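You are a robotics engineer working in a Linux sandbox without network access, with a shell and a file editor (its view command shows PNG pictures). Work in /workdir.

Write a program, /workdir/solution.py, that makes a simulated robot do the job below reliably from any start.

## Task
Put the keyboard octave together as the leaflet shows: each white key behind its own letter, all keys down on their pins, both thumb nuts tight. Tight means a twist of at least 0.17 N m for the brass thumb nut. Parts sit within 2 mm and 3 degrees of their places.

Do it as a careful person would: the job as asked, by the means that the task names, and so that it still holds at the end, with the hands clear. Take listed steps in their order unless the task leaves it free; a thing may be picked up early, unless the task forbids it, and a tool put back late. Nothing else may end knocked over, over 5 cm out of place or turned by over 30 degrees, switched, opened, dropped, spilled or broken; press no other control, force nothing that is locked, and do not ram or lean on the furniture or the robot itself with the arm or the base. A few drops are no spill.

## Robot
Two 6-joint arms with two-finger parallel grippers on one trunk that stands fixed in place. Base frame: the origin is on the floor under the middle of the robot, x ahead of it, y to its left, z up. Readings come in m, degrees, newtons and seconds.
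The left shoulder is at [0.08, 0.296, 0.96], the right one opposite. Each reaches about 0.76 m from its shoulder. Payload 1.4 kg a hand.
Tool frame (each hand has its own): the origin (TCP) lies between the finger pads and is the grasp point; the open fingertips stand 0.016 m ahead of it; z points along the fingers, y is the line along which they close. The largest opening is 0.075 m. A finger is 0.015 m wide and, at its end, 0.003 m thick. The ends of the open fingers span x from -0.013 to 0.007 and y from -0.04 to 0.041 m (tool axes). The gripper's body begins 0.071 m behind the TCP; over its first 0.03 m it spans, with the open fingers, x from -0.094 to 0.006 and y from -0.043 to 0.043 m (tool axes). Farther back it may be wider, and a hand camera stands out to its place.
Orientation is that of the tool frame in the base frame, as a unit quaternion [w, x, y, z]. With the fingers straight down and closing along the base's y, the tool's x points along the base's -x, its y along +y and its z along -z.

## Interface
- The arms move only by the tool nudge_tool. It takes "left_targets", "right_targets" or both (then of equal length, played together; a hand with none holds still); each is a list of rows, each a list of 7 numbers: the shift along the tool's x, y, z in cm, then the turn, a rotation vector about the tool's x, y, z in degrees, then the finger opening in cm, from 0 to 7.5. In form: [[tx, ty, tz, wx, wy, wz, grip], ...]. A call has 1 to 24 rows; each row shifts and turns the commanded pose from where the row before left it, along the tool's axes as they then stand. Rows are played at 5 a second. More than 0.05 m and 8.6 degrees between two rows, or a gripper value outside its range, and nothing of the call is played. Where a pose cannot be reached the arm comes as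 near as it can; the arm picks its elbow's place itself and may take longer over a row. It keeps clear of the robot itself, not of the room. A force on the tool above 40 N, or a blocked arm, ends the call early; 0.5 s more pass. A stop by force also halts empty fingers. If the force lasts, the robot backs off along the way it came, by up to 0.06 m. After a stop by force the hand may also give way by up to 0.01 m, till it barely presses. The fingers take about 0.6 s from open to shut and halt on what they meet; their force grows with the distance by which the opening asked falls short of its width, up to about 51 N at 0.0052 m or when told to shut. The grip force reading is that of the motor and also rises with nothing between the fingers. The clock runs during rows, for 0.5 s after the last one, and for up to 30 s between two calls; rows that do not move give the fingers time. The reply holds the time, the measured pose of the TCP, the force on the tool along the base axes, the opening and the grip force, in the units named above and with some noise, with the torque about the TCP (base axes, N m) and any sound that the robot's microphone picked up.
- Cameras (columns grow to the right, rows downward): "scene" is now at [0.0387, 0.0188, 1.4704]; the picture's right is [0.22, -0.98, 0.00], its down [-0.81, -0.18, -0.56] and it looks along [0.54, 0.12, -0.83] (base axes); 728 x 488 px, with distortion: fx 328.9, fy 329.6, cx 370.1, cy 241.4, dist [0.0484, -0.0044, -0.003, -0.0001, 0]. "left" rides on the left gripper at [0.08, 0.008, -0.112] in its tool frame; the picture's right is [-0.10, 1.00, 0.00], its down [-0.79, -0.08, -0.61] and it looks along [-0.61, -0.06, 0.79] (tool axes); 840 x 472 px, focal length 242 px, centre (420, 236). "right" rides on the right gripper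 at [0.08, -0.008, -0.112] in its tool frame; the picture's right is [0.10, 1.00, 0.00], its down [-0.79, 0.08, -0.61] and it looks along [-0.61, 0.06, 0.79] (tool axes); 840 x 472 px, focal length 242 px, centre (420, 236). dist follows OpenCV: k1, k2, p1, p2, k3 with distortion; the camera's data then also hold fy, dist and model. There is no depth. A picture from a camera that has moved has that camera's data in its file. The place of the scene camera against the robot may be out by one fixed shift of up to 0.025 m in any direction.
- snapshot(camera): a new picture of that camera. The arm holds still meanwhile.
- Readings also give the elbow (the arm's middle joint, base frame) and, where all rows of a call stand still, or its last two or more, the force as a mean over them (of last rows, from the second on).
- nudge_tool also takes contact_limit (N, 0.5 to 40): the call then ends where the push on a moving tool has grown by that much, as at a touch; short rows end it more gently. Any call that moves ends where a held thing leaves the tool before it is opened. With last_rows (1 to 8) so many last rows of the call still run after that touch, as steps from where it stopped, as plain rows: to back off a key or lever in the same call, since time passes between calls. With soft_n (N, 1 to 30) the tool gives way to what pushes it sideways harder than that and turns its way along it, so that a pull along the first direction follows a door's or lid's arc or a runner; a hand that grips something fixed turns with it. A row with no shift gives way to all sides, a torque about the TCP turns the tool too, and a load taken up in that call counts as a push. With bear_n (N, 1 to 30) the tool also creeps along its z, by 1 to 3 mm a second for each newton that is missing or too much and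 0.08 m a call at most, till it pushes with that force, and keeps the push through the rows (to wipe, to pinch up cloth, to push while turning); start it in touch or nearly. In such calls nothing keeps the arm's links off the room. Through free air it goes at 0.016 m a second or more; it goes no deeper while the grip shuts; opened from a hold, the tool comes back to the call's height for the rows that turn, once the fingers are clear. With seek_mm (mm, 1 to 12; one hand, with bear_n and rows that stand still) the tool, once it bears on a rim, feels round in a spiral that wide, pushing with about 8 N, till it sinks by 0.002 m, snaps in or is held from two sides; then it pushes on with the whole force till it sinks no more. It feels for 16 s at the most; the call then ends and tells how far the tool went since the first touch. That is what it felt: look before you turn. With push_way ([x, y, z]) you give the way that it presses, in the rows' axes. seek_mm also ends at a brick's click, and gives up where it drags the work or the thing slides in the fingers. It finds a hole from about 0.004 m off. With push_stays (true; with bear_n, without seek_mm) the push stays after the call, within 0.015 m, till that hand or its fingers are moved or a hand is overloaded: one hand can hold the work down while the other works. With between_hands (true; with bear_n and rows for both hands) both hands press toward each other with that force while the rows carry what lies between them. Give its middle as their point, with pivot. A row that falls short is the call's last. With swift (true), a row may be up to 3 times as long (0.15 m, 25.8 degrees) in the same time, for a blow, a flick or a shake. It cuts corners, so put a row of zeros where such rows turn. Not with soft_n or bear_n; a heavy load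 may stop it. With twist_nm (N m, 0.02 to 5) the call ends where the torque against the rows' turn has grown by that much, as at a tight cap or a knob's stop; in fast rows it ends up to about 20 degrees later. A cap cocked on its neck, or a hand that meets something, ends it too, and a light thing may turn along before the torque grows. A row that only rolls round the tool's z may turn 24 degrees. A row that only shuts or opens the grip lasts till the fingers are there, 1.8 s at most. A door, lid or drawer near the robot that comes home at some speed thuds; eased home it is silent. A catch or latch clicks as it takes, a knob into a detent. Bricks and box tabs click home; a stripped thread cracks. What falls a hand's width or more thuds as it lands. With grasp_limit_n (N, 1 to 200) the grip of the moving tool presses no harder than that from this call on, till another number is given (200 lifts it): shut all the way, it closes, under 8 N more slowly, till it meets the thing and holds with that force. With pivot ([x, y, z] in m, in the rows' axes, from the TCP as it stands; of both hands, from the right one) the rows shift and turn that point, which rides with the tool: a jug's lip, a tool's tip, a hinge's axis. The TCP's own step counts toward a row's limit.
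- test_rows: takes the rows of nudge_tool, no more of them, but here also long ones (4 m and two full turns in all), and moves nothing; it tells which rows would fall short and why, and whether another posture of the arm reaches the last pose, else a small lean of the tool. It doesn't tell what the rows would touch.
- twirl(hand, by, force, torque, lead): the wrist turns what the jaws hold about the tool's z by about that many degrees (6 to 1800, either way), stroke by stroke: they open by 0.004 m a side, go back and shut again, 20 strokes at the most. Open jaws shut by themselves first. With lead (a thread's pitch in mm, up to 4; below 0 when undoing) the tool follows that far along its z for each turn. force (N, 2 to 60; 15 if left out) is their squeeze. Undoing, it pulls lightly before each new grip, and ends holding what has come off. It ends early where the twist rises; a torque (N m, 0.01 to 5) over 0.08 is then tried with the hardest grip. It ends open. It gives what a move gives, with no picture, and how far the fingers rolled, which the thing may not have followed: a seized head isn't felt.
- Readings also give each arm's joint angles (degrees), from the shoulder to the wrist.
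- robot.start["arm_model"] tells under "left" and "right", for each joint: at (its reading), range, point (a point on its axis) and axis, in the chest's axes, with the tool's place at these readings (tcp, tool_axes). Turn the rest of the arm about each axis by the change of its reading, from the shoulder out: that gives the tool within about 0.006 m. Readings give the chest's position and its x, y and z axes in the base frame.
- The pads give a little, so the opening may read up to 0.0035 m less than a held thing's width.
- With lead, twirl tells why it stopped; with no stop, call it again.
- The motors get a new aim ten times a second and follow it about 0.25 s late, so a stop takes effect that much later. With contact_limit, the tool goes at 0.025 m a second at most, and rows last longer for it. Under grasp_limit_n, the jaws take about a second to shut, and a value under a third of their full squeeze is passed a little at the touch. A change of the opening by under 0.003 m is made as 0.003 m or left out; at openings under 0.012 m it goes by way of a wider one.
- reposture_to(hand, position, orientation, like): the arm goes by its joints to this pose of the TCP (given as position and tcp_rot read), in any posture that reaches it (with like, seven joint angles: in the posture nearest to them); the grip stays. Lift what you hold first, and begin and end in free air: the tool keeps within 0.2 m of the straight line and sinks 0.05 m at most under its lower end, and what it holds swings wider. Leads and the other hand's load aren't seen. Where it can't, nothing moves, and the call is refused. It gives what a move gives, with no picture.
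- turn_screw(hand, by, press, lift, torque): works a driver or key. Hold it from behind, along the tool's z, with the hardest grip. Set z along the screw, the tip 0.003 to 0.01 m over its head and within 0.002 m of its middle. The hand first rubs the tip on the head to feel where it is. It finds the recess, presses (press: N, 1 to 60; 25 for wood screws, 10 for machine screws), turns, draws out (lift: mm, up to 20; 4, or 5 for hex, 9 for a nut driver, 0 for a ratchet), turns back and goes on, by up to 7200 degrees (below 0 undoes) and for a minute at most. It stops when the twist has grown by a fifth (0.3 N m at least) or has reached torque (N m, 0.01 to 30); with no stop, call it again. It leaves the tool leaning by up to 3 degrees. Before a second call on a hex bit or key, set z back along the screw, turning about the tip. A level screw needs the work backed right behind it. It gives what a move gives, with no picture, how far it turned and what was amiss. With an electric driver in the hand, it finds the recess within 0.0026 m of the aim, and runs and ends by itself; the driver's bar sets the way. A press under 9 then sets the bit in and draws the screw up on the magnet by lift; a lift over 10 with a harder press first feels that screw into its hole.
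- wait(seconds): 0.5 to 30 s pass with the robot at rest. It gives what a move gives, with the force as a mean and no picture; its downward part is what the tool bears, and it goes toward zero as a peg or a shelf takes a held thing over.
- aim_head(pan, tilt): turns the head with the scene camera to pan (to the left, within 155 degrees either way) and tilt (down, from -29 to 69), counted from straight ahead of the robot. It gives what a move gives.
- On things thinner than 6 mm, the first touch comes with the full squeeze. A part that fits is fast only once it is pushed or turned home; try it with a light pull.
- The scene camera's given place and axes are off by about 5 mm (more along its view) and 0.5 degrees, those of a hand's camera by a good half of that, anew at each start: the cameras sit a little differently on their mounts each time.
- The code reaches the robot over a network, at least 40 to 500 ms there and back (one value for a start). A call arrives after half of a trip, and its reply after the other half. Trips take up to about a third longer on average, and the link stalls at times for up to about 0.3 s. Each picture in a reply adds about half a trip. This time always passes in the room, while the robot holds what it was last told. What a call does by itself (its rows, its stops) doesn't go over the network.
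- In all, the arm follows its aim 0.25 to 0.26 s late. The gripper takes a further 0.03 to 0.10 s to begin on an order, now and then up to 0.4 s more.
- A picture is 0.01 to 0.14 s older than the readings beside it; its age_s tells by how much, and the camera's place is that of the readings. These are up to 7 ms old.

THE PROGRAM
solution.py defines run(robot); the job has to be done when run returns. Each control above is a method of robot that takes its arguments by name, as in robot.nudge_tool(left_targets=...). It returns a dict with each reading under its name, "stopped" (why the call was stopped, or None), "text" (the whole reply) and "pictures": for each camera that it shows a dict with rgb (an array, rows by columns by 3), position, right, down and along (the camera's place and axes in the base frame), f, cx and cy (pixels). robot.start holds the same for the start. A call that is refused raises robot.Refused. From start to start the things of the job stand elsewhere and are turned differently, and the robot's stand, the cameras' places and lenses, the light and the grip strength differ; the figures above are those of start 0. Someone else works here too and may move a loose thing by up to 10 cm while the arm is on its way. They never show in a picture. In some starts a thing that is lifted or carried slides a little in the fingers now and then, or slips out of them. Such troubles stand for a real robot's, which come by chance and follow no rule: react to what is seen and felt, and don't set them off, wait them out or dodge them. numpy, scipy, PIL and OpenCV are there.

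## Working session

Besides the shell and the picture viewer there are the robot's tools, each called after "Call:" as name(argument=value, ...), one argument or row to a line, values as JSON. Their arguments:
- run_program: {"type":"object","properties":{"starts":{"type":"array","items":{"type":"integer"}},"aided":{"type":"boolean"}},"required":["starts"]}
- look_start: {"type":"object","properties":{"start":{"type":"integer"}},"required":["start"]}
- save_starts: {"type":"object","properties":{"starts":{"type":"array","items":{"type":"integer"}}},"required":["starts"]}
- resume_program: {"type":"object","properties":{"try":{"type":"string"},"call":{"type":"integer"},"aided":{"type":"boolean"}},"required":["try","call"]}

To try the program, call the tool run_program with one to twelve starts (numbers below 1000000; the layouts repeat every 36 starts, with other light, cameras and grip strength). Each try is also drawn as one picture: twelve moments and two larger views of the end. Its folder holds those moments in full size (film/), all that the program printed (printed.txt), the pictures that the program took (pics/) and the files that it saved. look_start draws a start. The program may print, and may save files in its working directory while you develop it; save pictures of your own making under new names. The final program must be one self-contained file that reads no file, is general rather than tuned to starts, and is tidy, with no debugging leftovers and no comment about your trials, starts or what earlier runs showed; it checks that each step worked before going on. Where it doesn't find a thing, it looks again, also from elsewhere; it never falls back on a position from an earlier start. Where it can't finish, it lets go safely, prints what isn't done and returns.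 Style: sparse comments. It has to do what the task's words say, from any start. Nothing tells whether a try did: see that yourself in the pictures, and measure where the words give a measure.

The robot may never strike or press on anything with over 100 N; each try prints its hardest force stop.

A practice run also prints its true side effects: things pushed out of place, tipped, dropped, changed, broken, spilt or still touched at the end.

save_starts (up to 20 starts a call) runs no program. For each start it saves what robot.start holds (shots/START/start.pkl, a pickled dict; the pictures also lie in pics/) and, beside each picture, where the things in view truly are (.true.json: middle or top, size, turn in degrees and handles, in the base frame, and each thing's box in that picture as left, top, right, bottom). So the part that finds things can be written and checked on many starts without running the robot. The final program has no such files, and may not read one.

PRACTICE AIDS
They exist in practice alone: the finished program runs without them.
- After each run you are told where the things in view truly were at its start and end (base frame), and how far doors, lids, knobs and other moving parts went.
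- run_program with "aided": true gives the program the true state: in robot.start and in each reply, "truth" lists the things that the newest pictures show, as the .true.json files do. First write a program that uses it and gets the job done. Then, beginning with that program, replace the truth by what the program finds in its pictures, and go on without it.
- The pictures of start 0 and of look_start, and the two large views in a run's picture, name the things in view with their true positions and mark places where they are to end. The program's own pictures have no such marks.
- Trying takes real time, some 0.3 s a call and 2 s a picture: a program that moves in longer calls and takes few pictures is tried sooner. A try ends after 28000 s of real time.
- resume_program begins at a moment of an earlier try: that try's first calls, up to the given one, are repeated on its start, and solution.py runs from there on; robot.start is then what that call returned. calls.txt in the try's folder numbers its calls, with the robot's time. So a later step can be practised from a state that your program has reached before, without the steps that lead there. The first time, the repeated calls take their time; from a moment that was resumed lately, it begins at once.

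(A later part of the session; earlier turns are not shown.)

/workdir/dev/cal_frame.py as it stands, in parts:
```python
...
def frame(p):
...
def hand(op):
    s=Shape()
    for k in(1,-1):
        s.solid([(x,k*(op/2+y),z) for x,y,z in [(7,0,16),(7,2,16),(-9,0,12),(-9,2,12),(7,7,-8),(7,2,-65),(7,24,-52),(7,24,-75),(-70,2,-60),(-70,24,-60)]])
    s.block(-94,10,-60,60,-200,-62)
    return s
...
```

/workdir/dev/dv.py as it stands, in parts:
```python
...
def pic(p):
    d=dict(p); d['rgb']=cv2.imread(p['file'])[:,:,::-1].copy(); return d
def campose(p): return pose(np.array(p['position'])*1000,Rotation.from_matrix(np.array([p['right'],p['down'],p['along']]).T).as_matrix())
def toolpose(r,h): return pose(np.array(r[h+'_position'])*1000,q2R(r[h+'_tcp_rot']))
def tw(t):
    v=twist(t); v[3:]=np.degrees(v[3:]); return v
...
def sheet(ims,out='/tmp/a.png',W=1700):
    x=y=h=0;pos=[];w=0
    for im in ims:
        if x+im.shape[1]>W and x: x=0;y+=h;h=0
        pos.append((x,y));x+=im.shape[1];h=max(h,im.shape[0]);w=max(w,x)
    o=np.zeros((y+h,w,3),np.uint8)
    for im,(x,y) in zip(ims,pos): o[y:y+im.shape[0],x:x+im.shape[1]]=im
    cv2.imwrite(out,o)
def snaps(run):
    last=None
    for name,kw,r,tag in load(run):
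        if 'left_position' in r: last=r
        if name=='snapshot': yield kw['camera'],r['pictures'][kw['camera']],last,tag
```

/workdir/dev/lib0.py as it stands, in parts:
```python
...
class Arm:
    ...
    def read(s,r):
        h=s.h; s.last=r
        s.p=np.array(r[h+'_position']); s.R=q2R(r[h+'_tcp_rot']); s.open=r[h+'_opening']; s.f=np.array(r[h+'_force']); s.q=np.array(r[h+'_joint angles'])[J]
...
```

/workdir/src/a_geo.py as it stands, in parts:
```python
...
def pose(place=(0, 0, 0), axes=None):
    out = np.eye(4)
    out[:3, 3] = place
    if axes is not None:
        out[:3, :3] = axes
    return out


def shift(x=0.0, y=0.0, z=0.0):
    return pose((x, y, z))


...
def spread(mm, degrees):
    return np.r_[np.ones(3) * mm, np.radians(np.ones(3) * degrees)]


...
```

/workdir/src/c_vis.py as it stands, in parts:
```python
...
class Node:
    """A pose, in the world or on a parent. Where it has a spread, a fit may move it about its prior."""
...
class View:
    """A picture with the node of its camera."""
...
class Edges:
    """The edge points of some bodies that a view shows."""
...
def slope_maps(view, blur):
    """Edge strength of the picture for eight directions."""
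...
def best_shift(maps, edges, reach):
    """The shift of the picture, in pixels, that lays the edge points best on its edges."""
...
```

View /tmp/a.png

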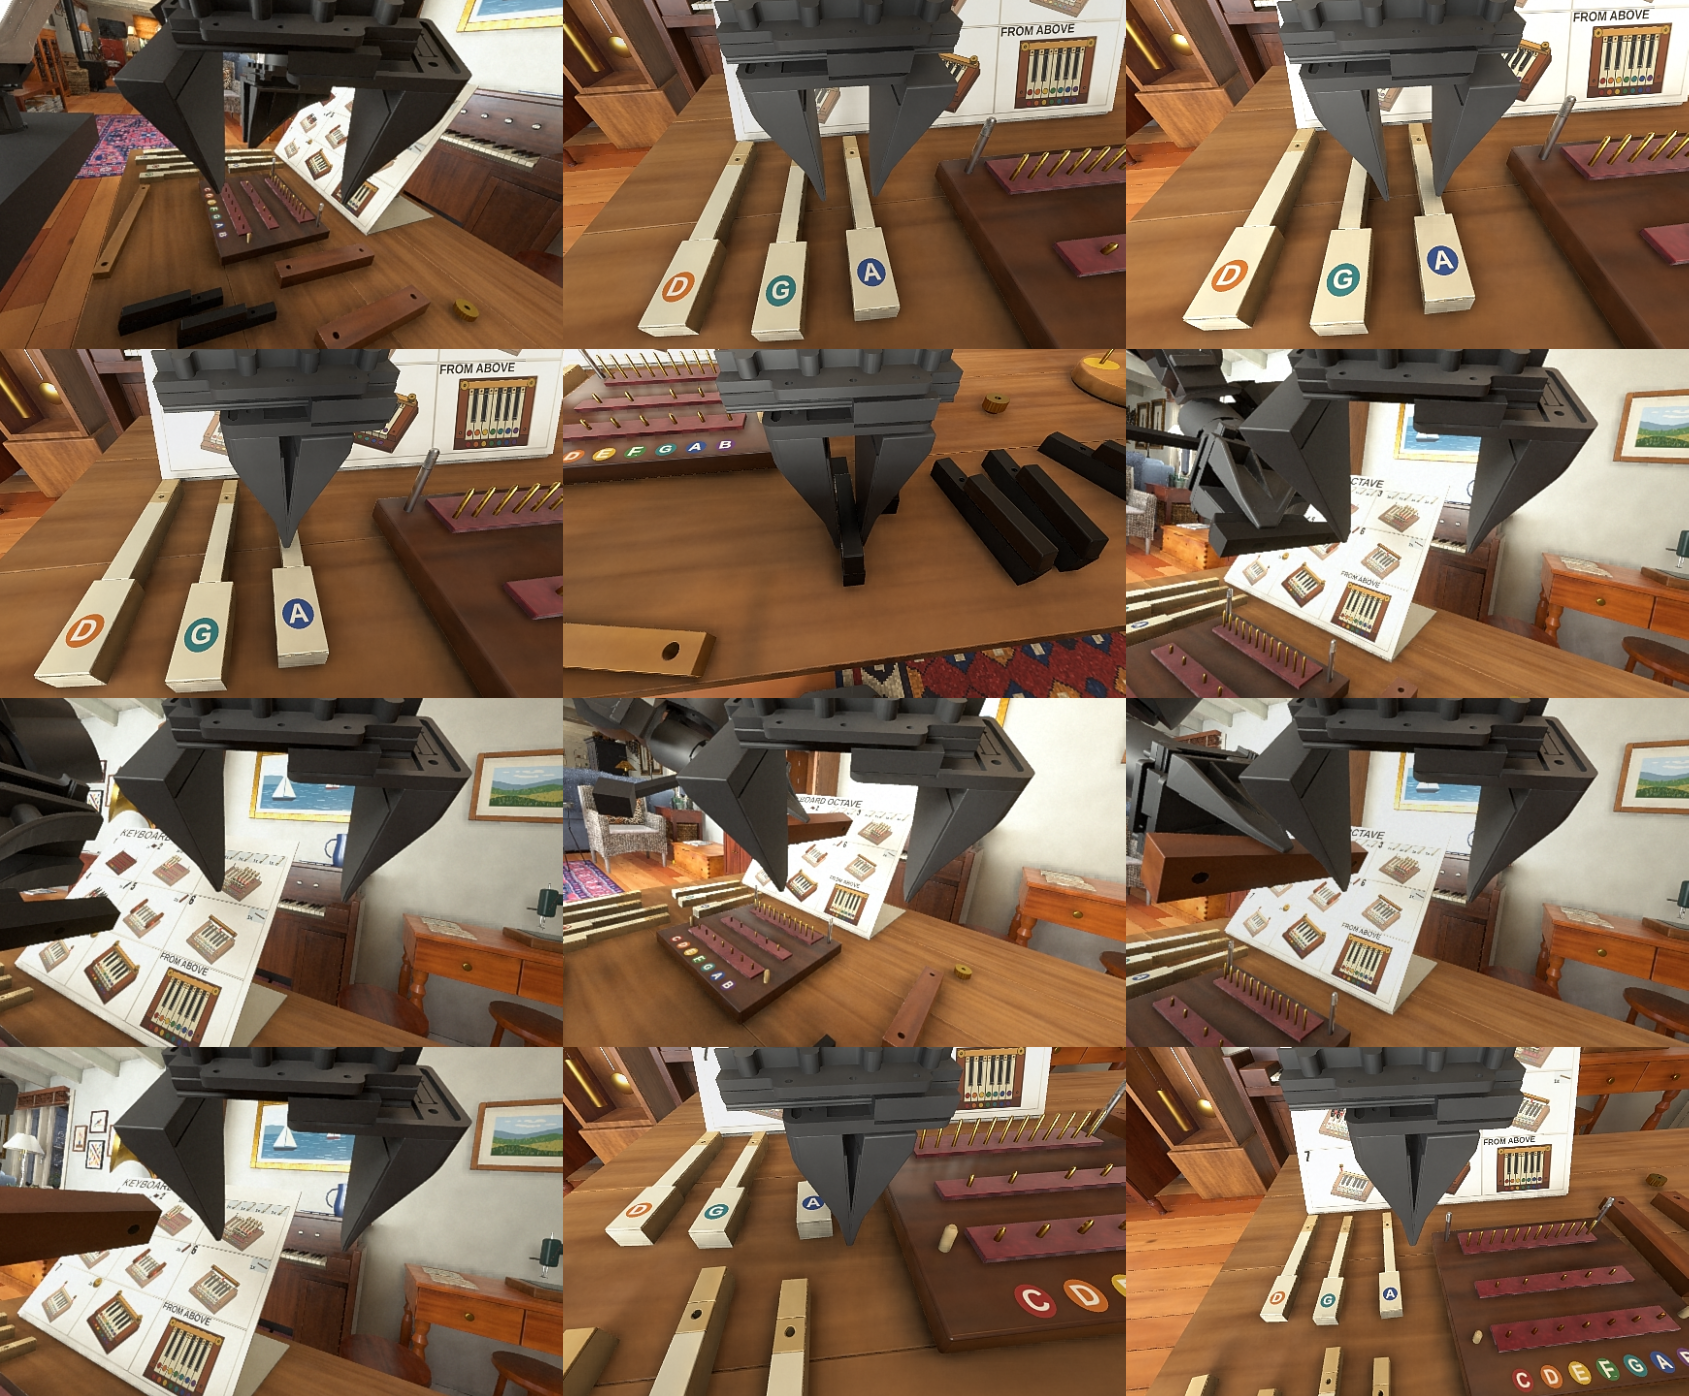

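```bash
cd /workdir; cat > /tmp/t.py <<'EOF'
exec(open('/workdir/dev/cal_frame.py').read().split("if __name__")[0])
S=[(h,p,r,t) for h,p,r,t in snaps(7) if t!='parts']
def im(i,box,sc,gam=0.5): 
    x=cv2.imread(S[i][1]['file'])[::-1,::-1][box[1]:box[3],box[0]:box[2]]; x=(255*(x/255.)**gam).astype(np.uint8); return cv2.resize(x,None,fx=sc,fy=sc,interpolation=cv2.INTER_CUBIC)
sheet([im(17,(190,170,370,290),4.5),im(18,(0,200,270,330),3.2),im(0,(340,100,470,220),4),im(2,(340,100,470,220),4),im(3,(340,100,470,220),4),im(25,(130,100,400,280),3,0.8)])
F=Node(shift(462,118,740),frame(P))
for i in (28,29,30):
    h,p,r,t=S[i]; c=campose(p); tl=toolpose(r,h); c2=c.copy(); c2[:3,:3]=rot(np.radians([-3,-2.5,1.6]))@c[:3,:3]
    cam=Node(c2,sigma=spread(10,5)); v=View(pic(p),cam); g=Node(inv(c)@tl,hand(r[h+'_opening']*1000),cam,margin=4)
    d,sc=best_shift(slope_maps(v,2),Edges(v,[F],[g]),40); cam.local=cam.local@pose(axes=rot([d[1]/242,-d[0]/242,0]))
    fit([(v,[F],[g])],(10,10,8,8,5,3,2,1.5)); print(F.score,tw(c@inv(cam.world)@F.world))
EOF
python3 /tmp/t.py
```

```text
0.5695615113542768 [444.22 110.7  733.19  -0.66   3.73  -4.78]
0.541039908355455 [446.53 109.49 734.74  -1.32   3.7   -4.08]
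0.42531078492619645 [431.19 112.98 739.    -1.86   6.05  -4.75]
```

View /tmp/a.png

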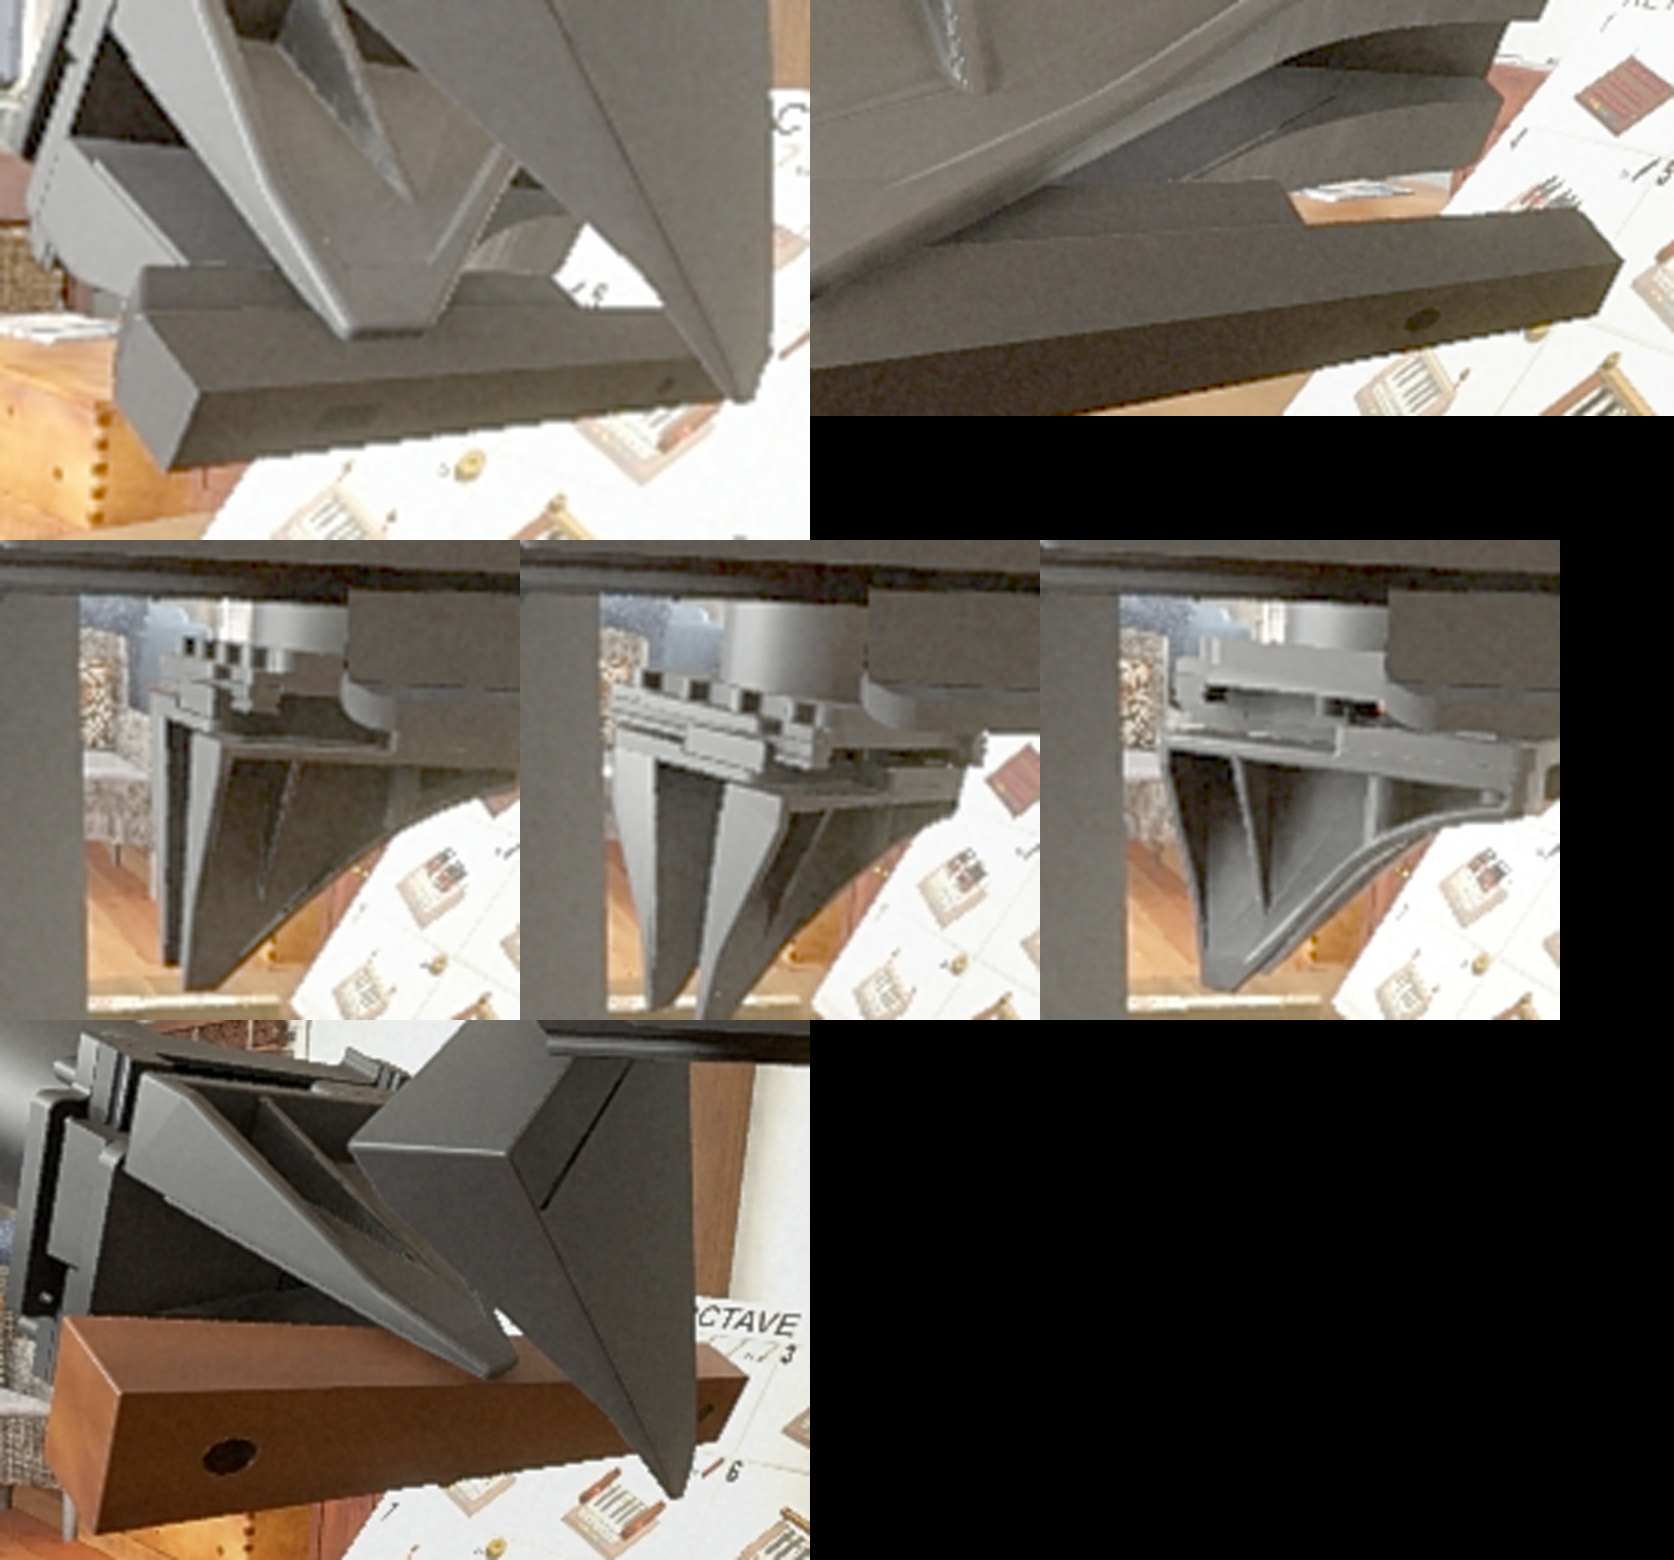

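```bash
cd /workdir; ls runs/007_start5/film; python3 -c "
import cv2,glob,numpy as np
f=sorted(glob.glob('runs/007_start5/film/*'))
print([cv2.imread(x).shape for x in f][:3])
im=cv2.imread('runs/007_start5/film.png'); print(im.shape)
cv2.imwrite('/tmp/a.png',cv2.resize(im,None,fx=1400/im.shape[1],fy=1400/im.shape[1],interpolation=cv2.INTER_AREA))
"
```

```text
00_0s.png
01_24s.png
02_43s.png
03_69s.png
04_88s.png
05_112s.png
06_131s.png
07_165s.png
08_196s.png
09_248s.png
10_294s.png
11_357s.png
[(400, 640, 3), (400, 640, 3), (400, 640, 3)]
(1000, 1280, 3)
```

View /tmp/a.png

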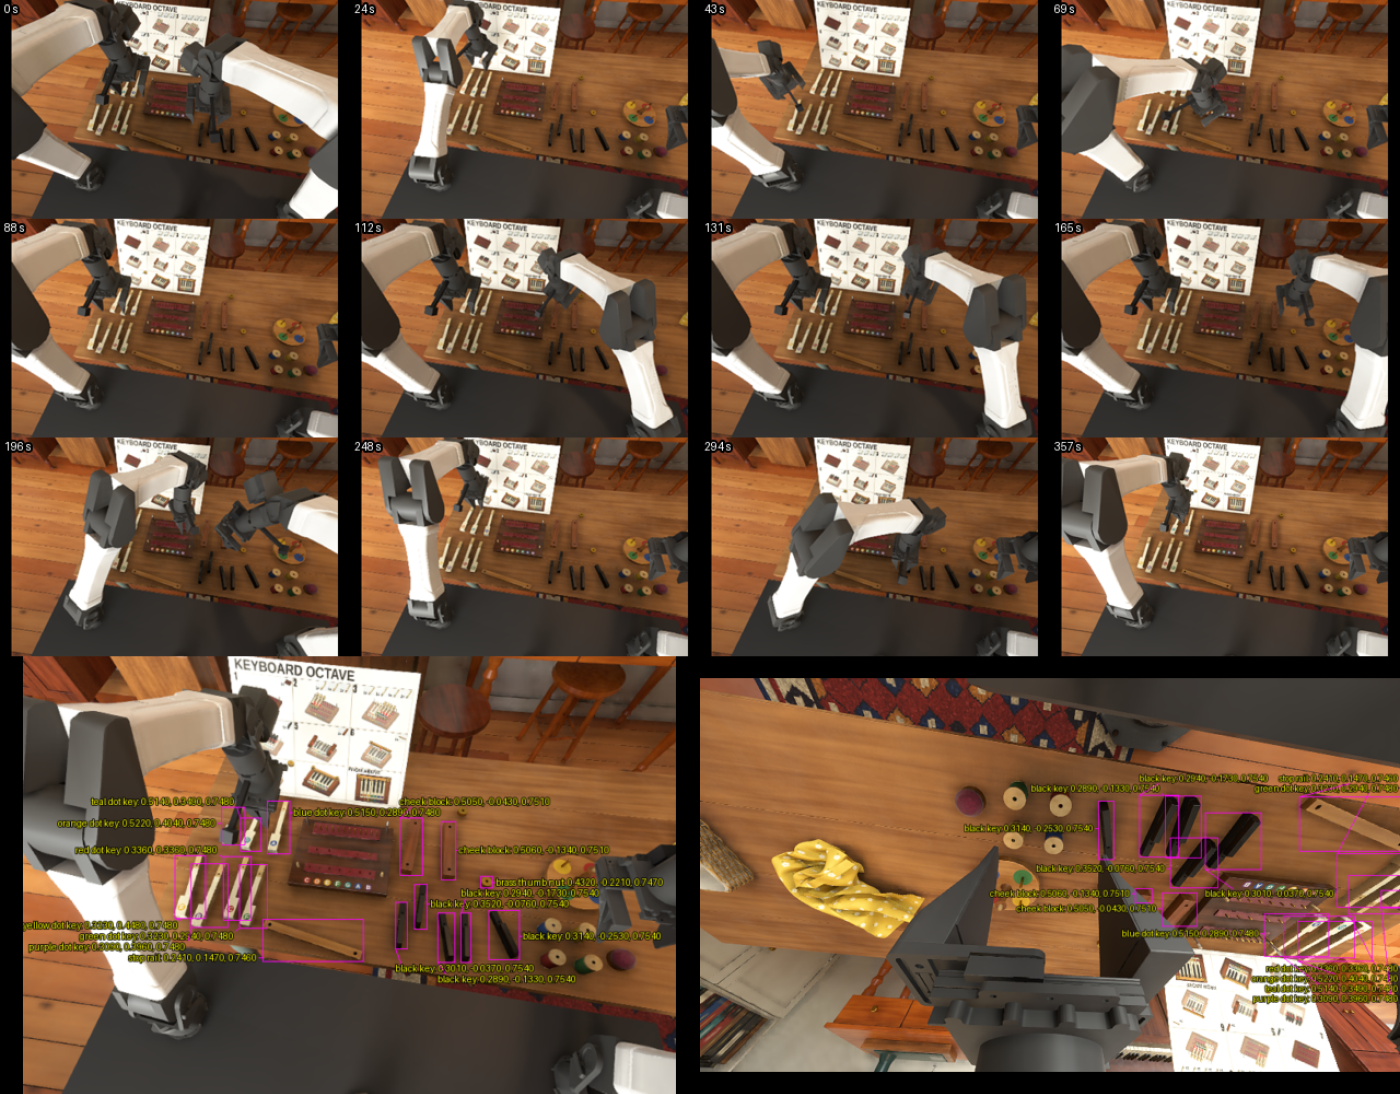

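```bash
cd /workdir; ls; ls runs src dev; cat src/a_geo.py; cat src/c_vis.py
```

```text
dev
pics
runs
shots
solution.py
src
start0
dev:
__pycache__
armerr.py
ba0.py
cal_frame.py
crop.py
dv.py
lib0.py

runs:
003_start4
004_start5
005_start5
006_start5
007_start5

src:
a_geo.py
c_vis.py
"""Assembles the keyboard octave. Lengths are in mm and poses are 4 x 4 matrices unless a name says otherwise."""
import cv2
import numpy as np
from scipy.spatial import ConvexHull, cKDTree
from scipy.spatial.transform import Rotation

TABLE = 740.0
EYE = np.eye(4)
UP = np.array([0.0, 0.0, 1.0])


class Trouble(Exception):
    """A step did not work."""


# ---------------------------------------------------------------- geometry

def rot(vector):
    return cv2.Rodrigues(np.asarray(vector, float))[0]


def rotvec(matrix):
    return Rotation.from_matrix(matrix).as_rotvec()


def pose(place=(0, 0, 0), axes=None):
    out = np.eye(4)
    out[:3, 3] = place
    if axes is not None:
        out[:3, :3] = axes
    return out


def shift(x=0.0, y=0.0, z=0.0):
    return pose((x, y, z))


def turn(x=0.0, y=0.0, z=0.0):
    return pose(axes=rot(np.radians([x, y, z])))


def inv(t):
    return pose(-t[:3, :3].T @ t[:3, 3], t[:3, :3].T)


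def apply(t, points):
    return np.asarray(points, float) @ t[:3, :3].T + t[:3, 3]


def twist(t):
    return np.r_[t[:3, 3], rotvec(t[:3, :3])]


def untwist(v):
    return pose(v[:3], rot(v[3:]))


def unit(v):
    return v / np.maximum(np.linalg.norm(v, axis=-1, keepdims=True), 1e-9)


def heading(t):
    return np.degrees(np.arctan2(t[1, 0], t[0, 0]))


def wrap(angle):
    return (angle + 180.0) % 360.0 - 180.0


def angle_of(t):
    return np.degrees(np.linalg.norm(rotvec(t[:3, :3])))


def spread(mm, degrees):
    return np.r_[np.ones(3) * mm, np.radians(np.ones(3) * degrees)]


class Shape:
    """Convex solids that hide things, and the edges that show in a picture."""

    def __init__(self, step=2.5):
        self.step = step
        self.solids, self.corners, self.rods = [], [], []
        self.points, self.tangents, self.lines = np.zeros((0, 3)), np.zeros((0, 3)), np.zeros(0, int)

    def add_edge(self, points, tangents):
        number = self.lines[-1] + 1 if len(self.lines) else 0
        self.points = np.vstack([self.points, points])
        self.tangents = np.vstack([self.tangents, np.broadcast_to(tangents, points.shape)])
        self.lines = np.r_[self.lines, np.full(len(points), number)]

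    def line(self, a, b):
        a, b = np.array(a, float), np.array(b, float)
        count = max(1, int(np.linalg.norm(b - a) / self.step + 0.013))
        self.add_edge(a + np.outer((np.arange(count) + 1.0) / (count + 1), b - a), unit(b - a))

    def loop(self, corners):
        for a, b in zip(corners, np.roll(corners, -1, axis=0)):
            self.line(a, b)

    def ring(self, x, y, z, radius, count=16):
        a = np.arange(count) * 2 * np.pi / count
        self.add_edge(np.c_[x + radius * np.cos(a), y + radius * np.sin(a), np.full(count, z)],
                      np.c_[-np.sin(a), np.cos(a), 0 * a])

    def solid(self, corners):
        corners = np.array(corners, float)
        planes = ConvexHull(corners).equations
        self.solids.append(planes[np.unique(planes.round(4), axis=0, return_index=True)[1]])
        self.corners.append(corners)

    def block(self, x0, x1, y0, y1, z0, z1):
        self.solid([(x, y, z) for x in (x0, x1) for y in (y0, y1) for z in (z0, z1)])

    def outline(self, corners, z0, z1, foot=True):
        self.loop([(x, y, z1) for x, y in corners])
        if foot:
            self.loop([(x, y, z0) for x, y in corners])
            for x, y in corners:
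                self.line((x, y, z0), (x, y, z1))

    def box(self, x0, x1, y0, y1, z0, z1, foot=True):
        self.block(x0, x1, y0, y1, z0, z1)
        self.outline([(x0, y0), (x1, y0), (x1, y1), (x0, y1)], z0, z1, foot)

    def rod(self, x, y, z0, z1, radius, sides=0):
        count = max(2, int((z1 - z0) / self.step + 0.013))
        self.rods += [(x, y, z0 + (z1 - z0) * (i + 0.5) / count, radius) for i in range(count)]
        if sides:
            a = np.arange(sides) * 2 * np.pi / sides
            self.solid([(x + radius * np.cos(b), y + radius * np.sin(b), z) for b in a for z in (z0, z1)])

    def edges(self, eye):
        """Edge points, their directions and line numbers as seen from eye."""
        if not self.rods:
            return self.points, self.tangents, self.lines
        rods = np.array(self.rods)
        way = eye[:2] - rods[:, :2]
        sine = rods[:, 3:] / np.linalg.norm(way, axis=1, keepdims=True)
        way = unit(way)
        across = way[:, ::-1] * [-1, 1] * np.sqrt(np.maximum(1 - sine ** 2, 0))
        sides = [np.c_[rods[:, :2] + rods[:, 3:] * (way * sine + s * across), rods[:, 2]] for s in (1, -1)]
        number = 1000 + 2 * np.cumsum(np.r_[0, np.abs(np.diff(rods[:, [0, 1, 3]], axis=0)).sum(1) > 1e-6])
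        return (np.vstack([self.points] + sides), np.vstack([self.tangents, np.tile(UP, (2 * len(rods), 1))]),
                np.r_[self.lines, number, number + 1])

    def hides(self, eye, points, margin):
        hidden = np.zeros(len(points), bool)
        rays = points - eye
        for planes in self.solids:
            height = planes[:, :3] @ eye + planes[:, 3] - margin
            rate = rays @ planes[:, :3].T
            cut = -height / np.where(np.abs(rate) < 1e-9, 1e-9, rate)
            enter = np.where(rate <= -1e-9, cut, 0.0).max(1)
            leave = np.where(rate > -1e-9, cut, 1.0).min(1)
            hidden |= np.maximum(enter, 0.0) < np.minimum(leave, 1.0)
        return hidden


# ---------------------------------------------------------------- fitting shapes to pictures

class Node:
    """A pose, in the world or on a parent. Where it has a spread, a fit may move it about its prior."""

    def __init__(self, local, shape=None, parent=None, sigma=None, margin=0.0, weight=1.0):
        self.local, self.shape, self.parent, self.sigma = local.copy(), shape, parent, sigma
        self.prior, self.margin, self.weight = local.copy(), margin, weight
        self.cov, self.seen, self.score = None, 0, 0.0

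    @property
    def world(self):
        return self.local if self.parent is None else self.parent.world @ self.local

    def chain(self):
        return [self] + ([] if self.parent is None else self.parent.chain())


class View:
    """A picture with the node of its camera."""

    def __init__(self, picture, camera):
        self.camera, self.rgb = camera, np.asarray(picture["rgb"])
        self.focal = np.array([picture["f"], picture.get("fy", picture["f"])], float)
        self.centre = np.array([picture["cx"], picture["cy"]], float) - 0.5
        self.dist = np.array(picture.get("dist", [0] * 5), float)
        self.size = np.array(self.rgb.shape[1::-1])
        self.image = cv2.GaussianBlur(self.rgb.astype(np.float32), (0, 0), 0.6)

    def project(self, points):
        """Pixels of points that are given in the camera's axes."""
        xy = points[..., :2] / np.maximum(points[..., 2:], 1.0)
        if self.dist.any():
            k1, k2, p1, p2, k3 = self.dist
            x, y = np.clip(xy[..., 0], -2, 2), np.clip(xy[..., 1], -2, 2)
            r = x * x + y * y
            gain = 1 + r * (k1 + r * (k2 + r * k3))
            xy = np.stack([x * gain + 2 * p1 * x * y + p2 * (r + 2 * x * x),
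                           y * gain + p1 * (r + 2 * y * y) + 2 * p2 * x * y], -1)
        return xy * self.focal + self.centre

    def pixels(self, points):
        return self.project(apply(inv(self.camera.world), points))

    def inside(self, uv, border=4):
        return ((uv >= border) & (uv <= self.size - 1 - border)).all(-1)

    def colours(self, uv):
        flat = uv.reshape(-1, uv.shape[-2], 2).astype(np.float32) if uv.ndim > 2 else uv[None].astype(np.float32)
        out = [cv2.remap(self.image, flat[i:i + 30000], None, cv2.INTER_CUBIC, borderMode=cv2.BORDER_REPLICATE)
               for i in range(0, len(flat), 30000)]
        return np.concatenate(out).reshape(uv.shape[:-1] + (3,))

    def clear(self, points, bodies, own=None):
        """Which of these world points no body hides."""
        eye, free = self.camera.world[:3, 3], np.ones(len(points), bool)
        for body in bodies:
            back = inv(body.world)
            margin = body.margin if body.margin and body is not own else -0.08
            free[free] = ~body.shape.hides(apply(back, eye), apply(back, points[free]), margin)
        return free


class Edges:
    """The edge points of some bodies that a view shows."""

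    def __init__(self, view, bodies, screens=()):
        self.view, self.bodies = view, bodies
        eye, parts = view.camera.world[:3, 3], []
        for index, body in enumerate(bodies):
            points, tangents, lines = body.shape.edges(apply(inv(body.world), eye))
            world = apply(body.world, points)
            local = apply(inv(view.camera.world), world)
            keep = (local[:, 2] > 20) & view.inside(view.project(local)) & (world[:, 2] > TABLE - 15)
            keep[keep] = view.clear(world[keep], list(bodies) + list(screens), body)
            parts.append((points[keep], tangents[keep], lines[keep] + 10000 * index, np.nonzero(keep)[0]))
        self.points, self.tangents, self.lines, self.index = (np.concatenate(p) for p in zip(*parts))
        self.owner = self.lines // 10000
        self.place()
        self.room = np.full(len(self.uv), 99.0)
        if len(self.uv) > 1:
            i, j = cKDTree(self.uv).query_pairs(9.0, output_type="ndarray").T
            gap = self.uv[j] - self.uv[i]
            across = np.abs((gap * self.normal[i]).sum(1))
            rival = (self.lines[i] != self.lines[j]) & (np.abs((self.normal[i] * self.normal[j]).sum(1)) > 0.85)
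            rival &= (across > 0.4) & ((gap ** 2).sum(1) - across ** 2 < 16)
            for side in (i, j):
                np.minimum.at(self.room, side[rival], across[rival])

    def place(self):
        self.world, tangents = np.empty_like(self.points), np.empty_like(self.points)
        for index, body in enumerate(self.bodies):
            mine = self.owner == index
            self.world[mine] = apply(body.world, self.points[mine])
            tangents[mine] = self.tangents[mine] @ body.world[:3, :3].T
        self.uv = self.view.pixels(self.world)
        along = self.view.pixels(self.world + tangents) - self.uv
        self.density = np.clip(np.linalg.norm(along, axis=1) * 0.8, 0.1, 1.0)
        self.normal = unit(along)[:, ::-1] * [-1, 1]

    def profiles(self, reach):
        """Colour change across each edge, at half-pixel steps and pooled with its neighbours on the line."""
        steps = np.arange(-reach - 1.0, reach + 1.01, 0.5)
        across = self.uv[:, None] + steps[:, None] * self.normal[:, None]
        along = self.normal[:, None, ::-1] * [1, -1]
        colour = sum(self.view.colours(across + s * along) for s in (-1.0, 0.0, 1.0)) / 3
        slope = (colour[:, 2:] - colour[:, :-2]) * (160 / (colour[:, 1:-1].mean(2, keepdims=True) + 60)) ** 0.5
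        linked = ((np.diff(self.lines) == 0) & (np.diff(self.index) == 1))[:, None, None]
        pooled, count = slope.copy(), np.ones((len(slope), 1, 1))
        pooled[1:] += 0.6 * linked * slope[:-1]
        pooled[:-1] += 0.6 * linked * slope[1:]
        count[1:] += 0.6 * linked
        count[:-1] += 0.6 * linked
        self.light = (pooled / count).mean(2)
        return steps[1:-1], np.linalg.norm(pooled / count, axis=2)

    def search(self, reach):
        """Finds the picture's edge near each point."""
        if not len(self.uv):
            self.target, self.trust, self.polarity, self.strength = self.uv, np.zeros(0), np.zeros(0), np.zeros(0)
            return
        steps, slope = self.profiles(reach)
        peak = (slope[:, 1:-1] >= slope[:, :-2]) & (slope[:, 1:-1] > slope[:, 2:])
        width = np.minimum(0.7 * reach, np.maximum(0.45 * self.room, 0.35 * reach))[:, None]
        merit = peak * np.sqrt(slope[:, 1:-1]) * np.exp(-0.5 * (steps[1:-1] / width) ** 2)
        best, rows = merit.argmax(1) + 1, np.arange(len(slope))
        before, top, after = (slope[rows, best + k] for k in (-1, 0, 1))
        offset = steps[best] + 0.25 * np.clip((before - after) / np.minimum(before - 2 * top + after, -1e-6), -1, 1)
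        self.strength = top * (merit.max(1) > 0)
        self.polarity = np.clip(self.light[rows, best] / 25, -1, 1)
        self.target = self.uv + offset[:, None] * self.normal
        self.trust = self.strength ** 2 / (self.strength ** 2 + 64) * self.density
        self.trust *= np.clip((self.room - 1.5) / 2.5, 0.05, 1) * np.array([b.weight for b in self.bodies])[self.owner]

    def misses(self):
        return ((self.target - self.uv) * self.normal).sum(1)

    def jacobian(self, free):
        gradient = np.stack([((self.view.pixels(self.world + 0.1 * e) - self.uv) * self.normal).sum(1) * 10
                             for e in np.eye(3)], 1)
        out = np.zeros((len(self.uv), 6 * len(free)))
        for k, node in enumerate(free):
            sign = np.array([node in b.chain() for b in self.bodies], float)[self.owner]
            sign -= node in self.view.camera.chain()
            if sign.any():
                t = node.world
                g = gradient @ t[:3, :3]
                out[:, 6 * k:6 * k + 6] = sign[:, None] * np.c_[g, np.cross(apply(inv(t), self.world), g)]
        return out


def fit(scenes, reaches=(5, 3, 2, 1.5)):
    """Moves the free nodes till the edges match. Scenes are (view, bodies, screens)."""
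    free = []
    for view, bodies, _ in scenes:
        for node in view.camera.chain() + [n for b in bodies for n in b.chain()]:
            if node.sigma is not None and node not in free:
                free.append(node)
    stiffness = np.concatenate([n.sigma for n in free]) ** -2.0
    for reach in reaches:
        sets = [Edges(*scene) for scene in scenes]
        for edges in sets:
            edges.search(reach)
        for width in (0.8 * reach, 0.5 * reach, 0.3 * reach):
            normal = np.diag(stiffness)
            pull = -stiffness * np.concatenate([twist(inv(n.prior) @ n.local) for n in free])
            for edges in sets:
                miss, jac = edges.misses(), edges.jacobian(free)
                weight = edges.trust / (1 + (miss / width) ** 2) ** 2
                normal = normal + jac.T @ (jac * weight[:, None])
                pull = pull + jac.T @ (weight * miss)
            for node, step in zip(free, np.linalg.solve(normal, pull).reshape(-1, 6)):
                node.local = node.local @ untwist(step)
            for edges in sets:
                edges.place()
    cov = np.linalg.inv(normal)
    for k, node in enumerate(free):
        node.cov = cov[6 * k:6 * k + 6, 6 * k:6 * k + 6]
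    for body in {b for edges in sets for b in edges.bodies}:
        body.seen = body.score = 0.0
    for edges in sets:
        count = edges.density * np.clip((edges.room - 1.5) / 2.5, 0.05, 1)
        match = count * (np.abs(edges.misses()) < 0.9) * np.clip((edges.strength - 2) / 5, 0, 1)
        for index, body in enumerate(edges.bodies):
            body.seen += count[edges.owner == index].sum()
            body.score += match[edges.owner == index].sum()
    for body in {b for edges in sets for b in edges.bodies}:
        body.score /= max(body.seen, 1.0)
    return sets


def slope_maps(view, blur):
    """Edge strength of the picture for eight directions."""
    image = cv2.GaussianBlur(np.sqrt(view.image + 8), (0, 0), 0.6)
    gx, gy = cv2.Sobel(image, -1, 1, 0) / 8, cv2.Sobel(image, -1, 0, 1) / 8
    xx, xy, yy = (gx * gx).sum(2), (gx * gy).sum(2), (gy * gy).sum(2)
    maps = []
    for a in np.arange(8) * np.pi / 8:
        power = np.cos(a) ** 2 * xx + 2 * np.cos(a) * np.sin(a) * xy + np.sin(a) ** 2 * yy
        share = power / (xx + yy + 1e-6)
        maps.append(cv2.GaussianBlur((power / (power + 0.12) * share ** 2).astype(np.float32), (0, 0), blur))
    return np.stack(maps)


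def best_shift(maps, edges, reach):
    """The shift of the picture, in pixels, that lays the edge points best on its edges."""
    way = np.round(np.arctan2(edges.normal[:, 1], edges.normal[:, 0]) / (np.pi / 8)).astype(int) % 8
    padded = np.pad(maps, ((0, 0), (reach, reach), (reach, reach)))
    total = np.zeros((2 * reach + 1,) * 2)
    for k, (u, v), weight in zip(way, np.round(edges.uv).astype(int), edges.density):
        total += weight * padded[k, v:v + 2 * reach + 1, u:u + 2 * reach + 1]
    row, column = np.unravel_index(total.argmax(), total.shape)
    return np.array([column - reach, row - reach], float), total.max() / max(edges.density.sum(), 1.0)
```

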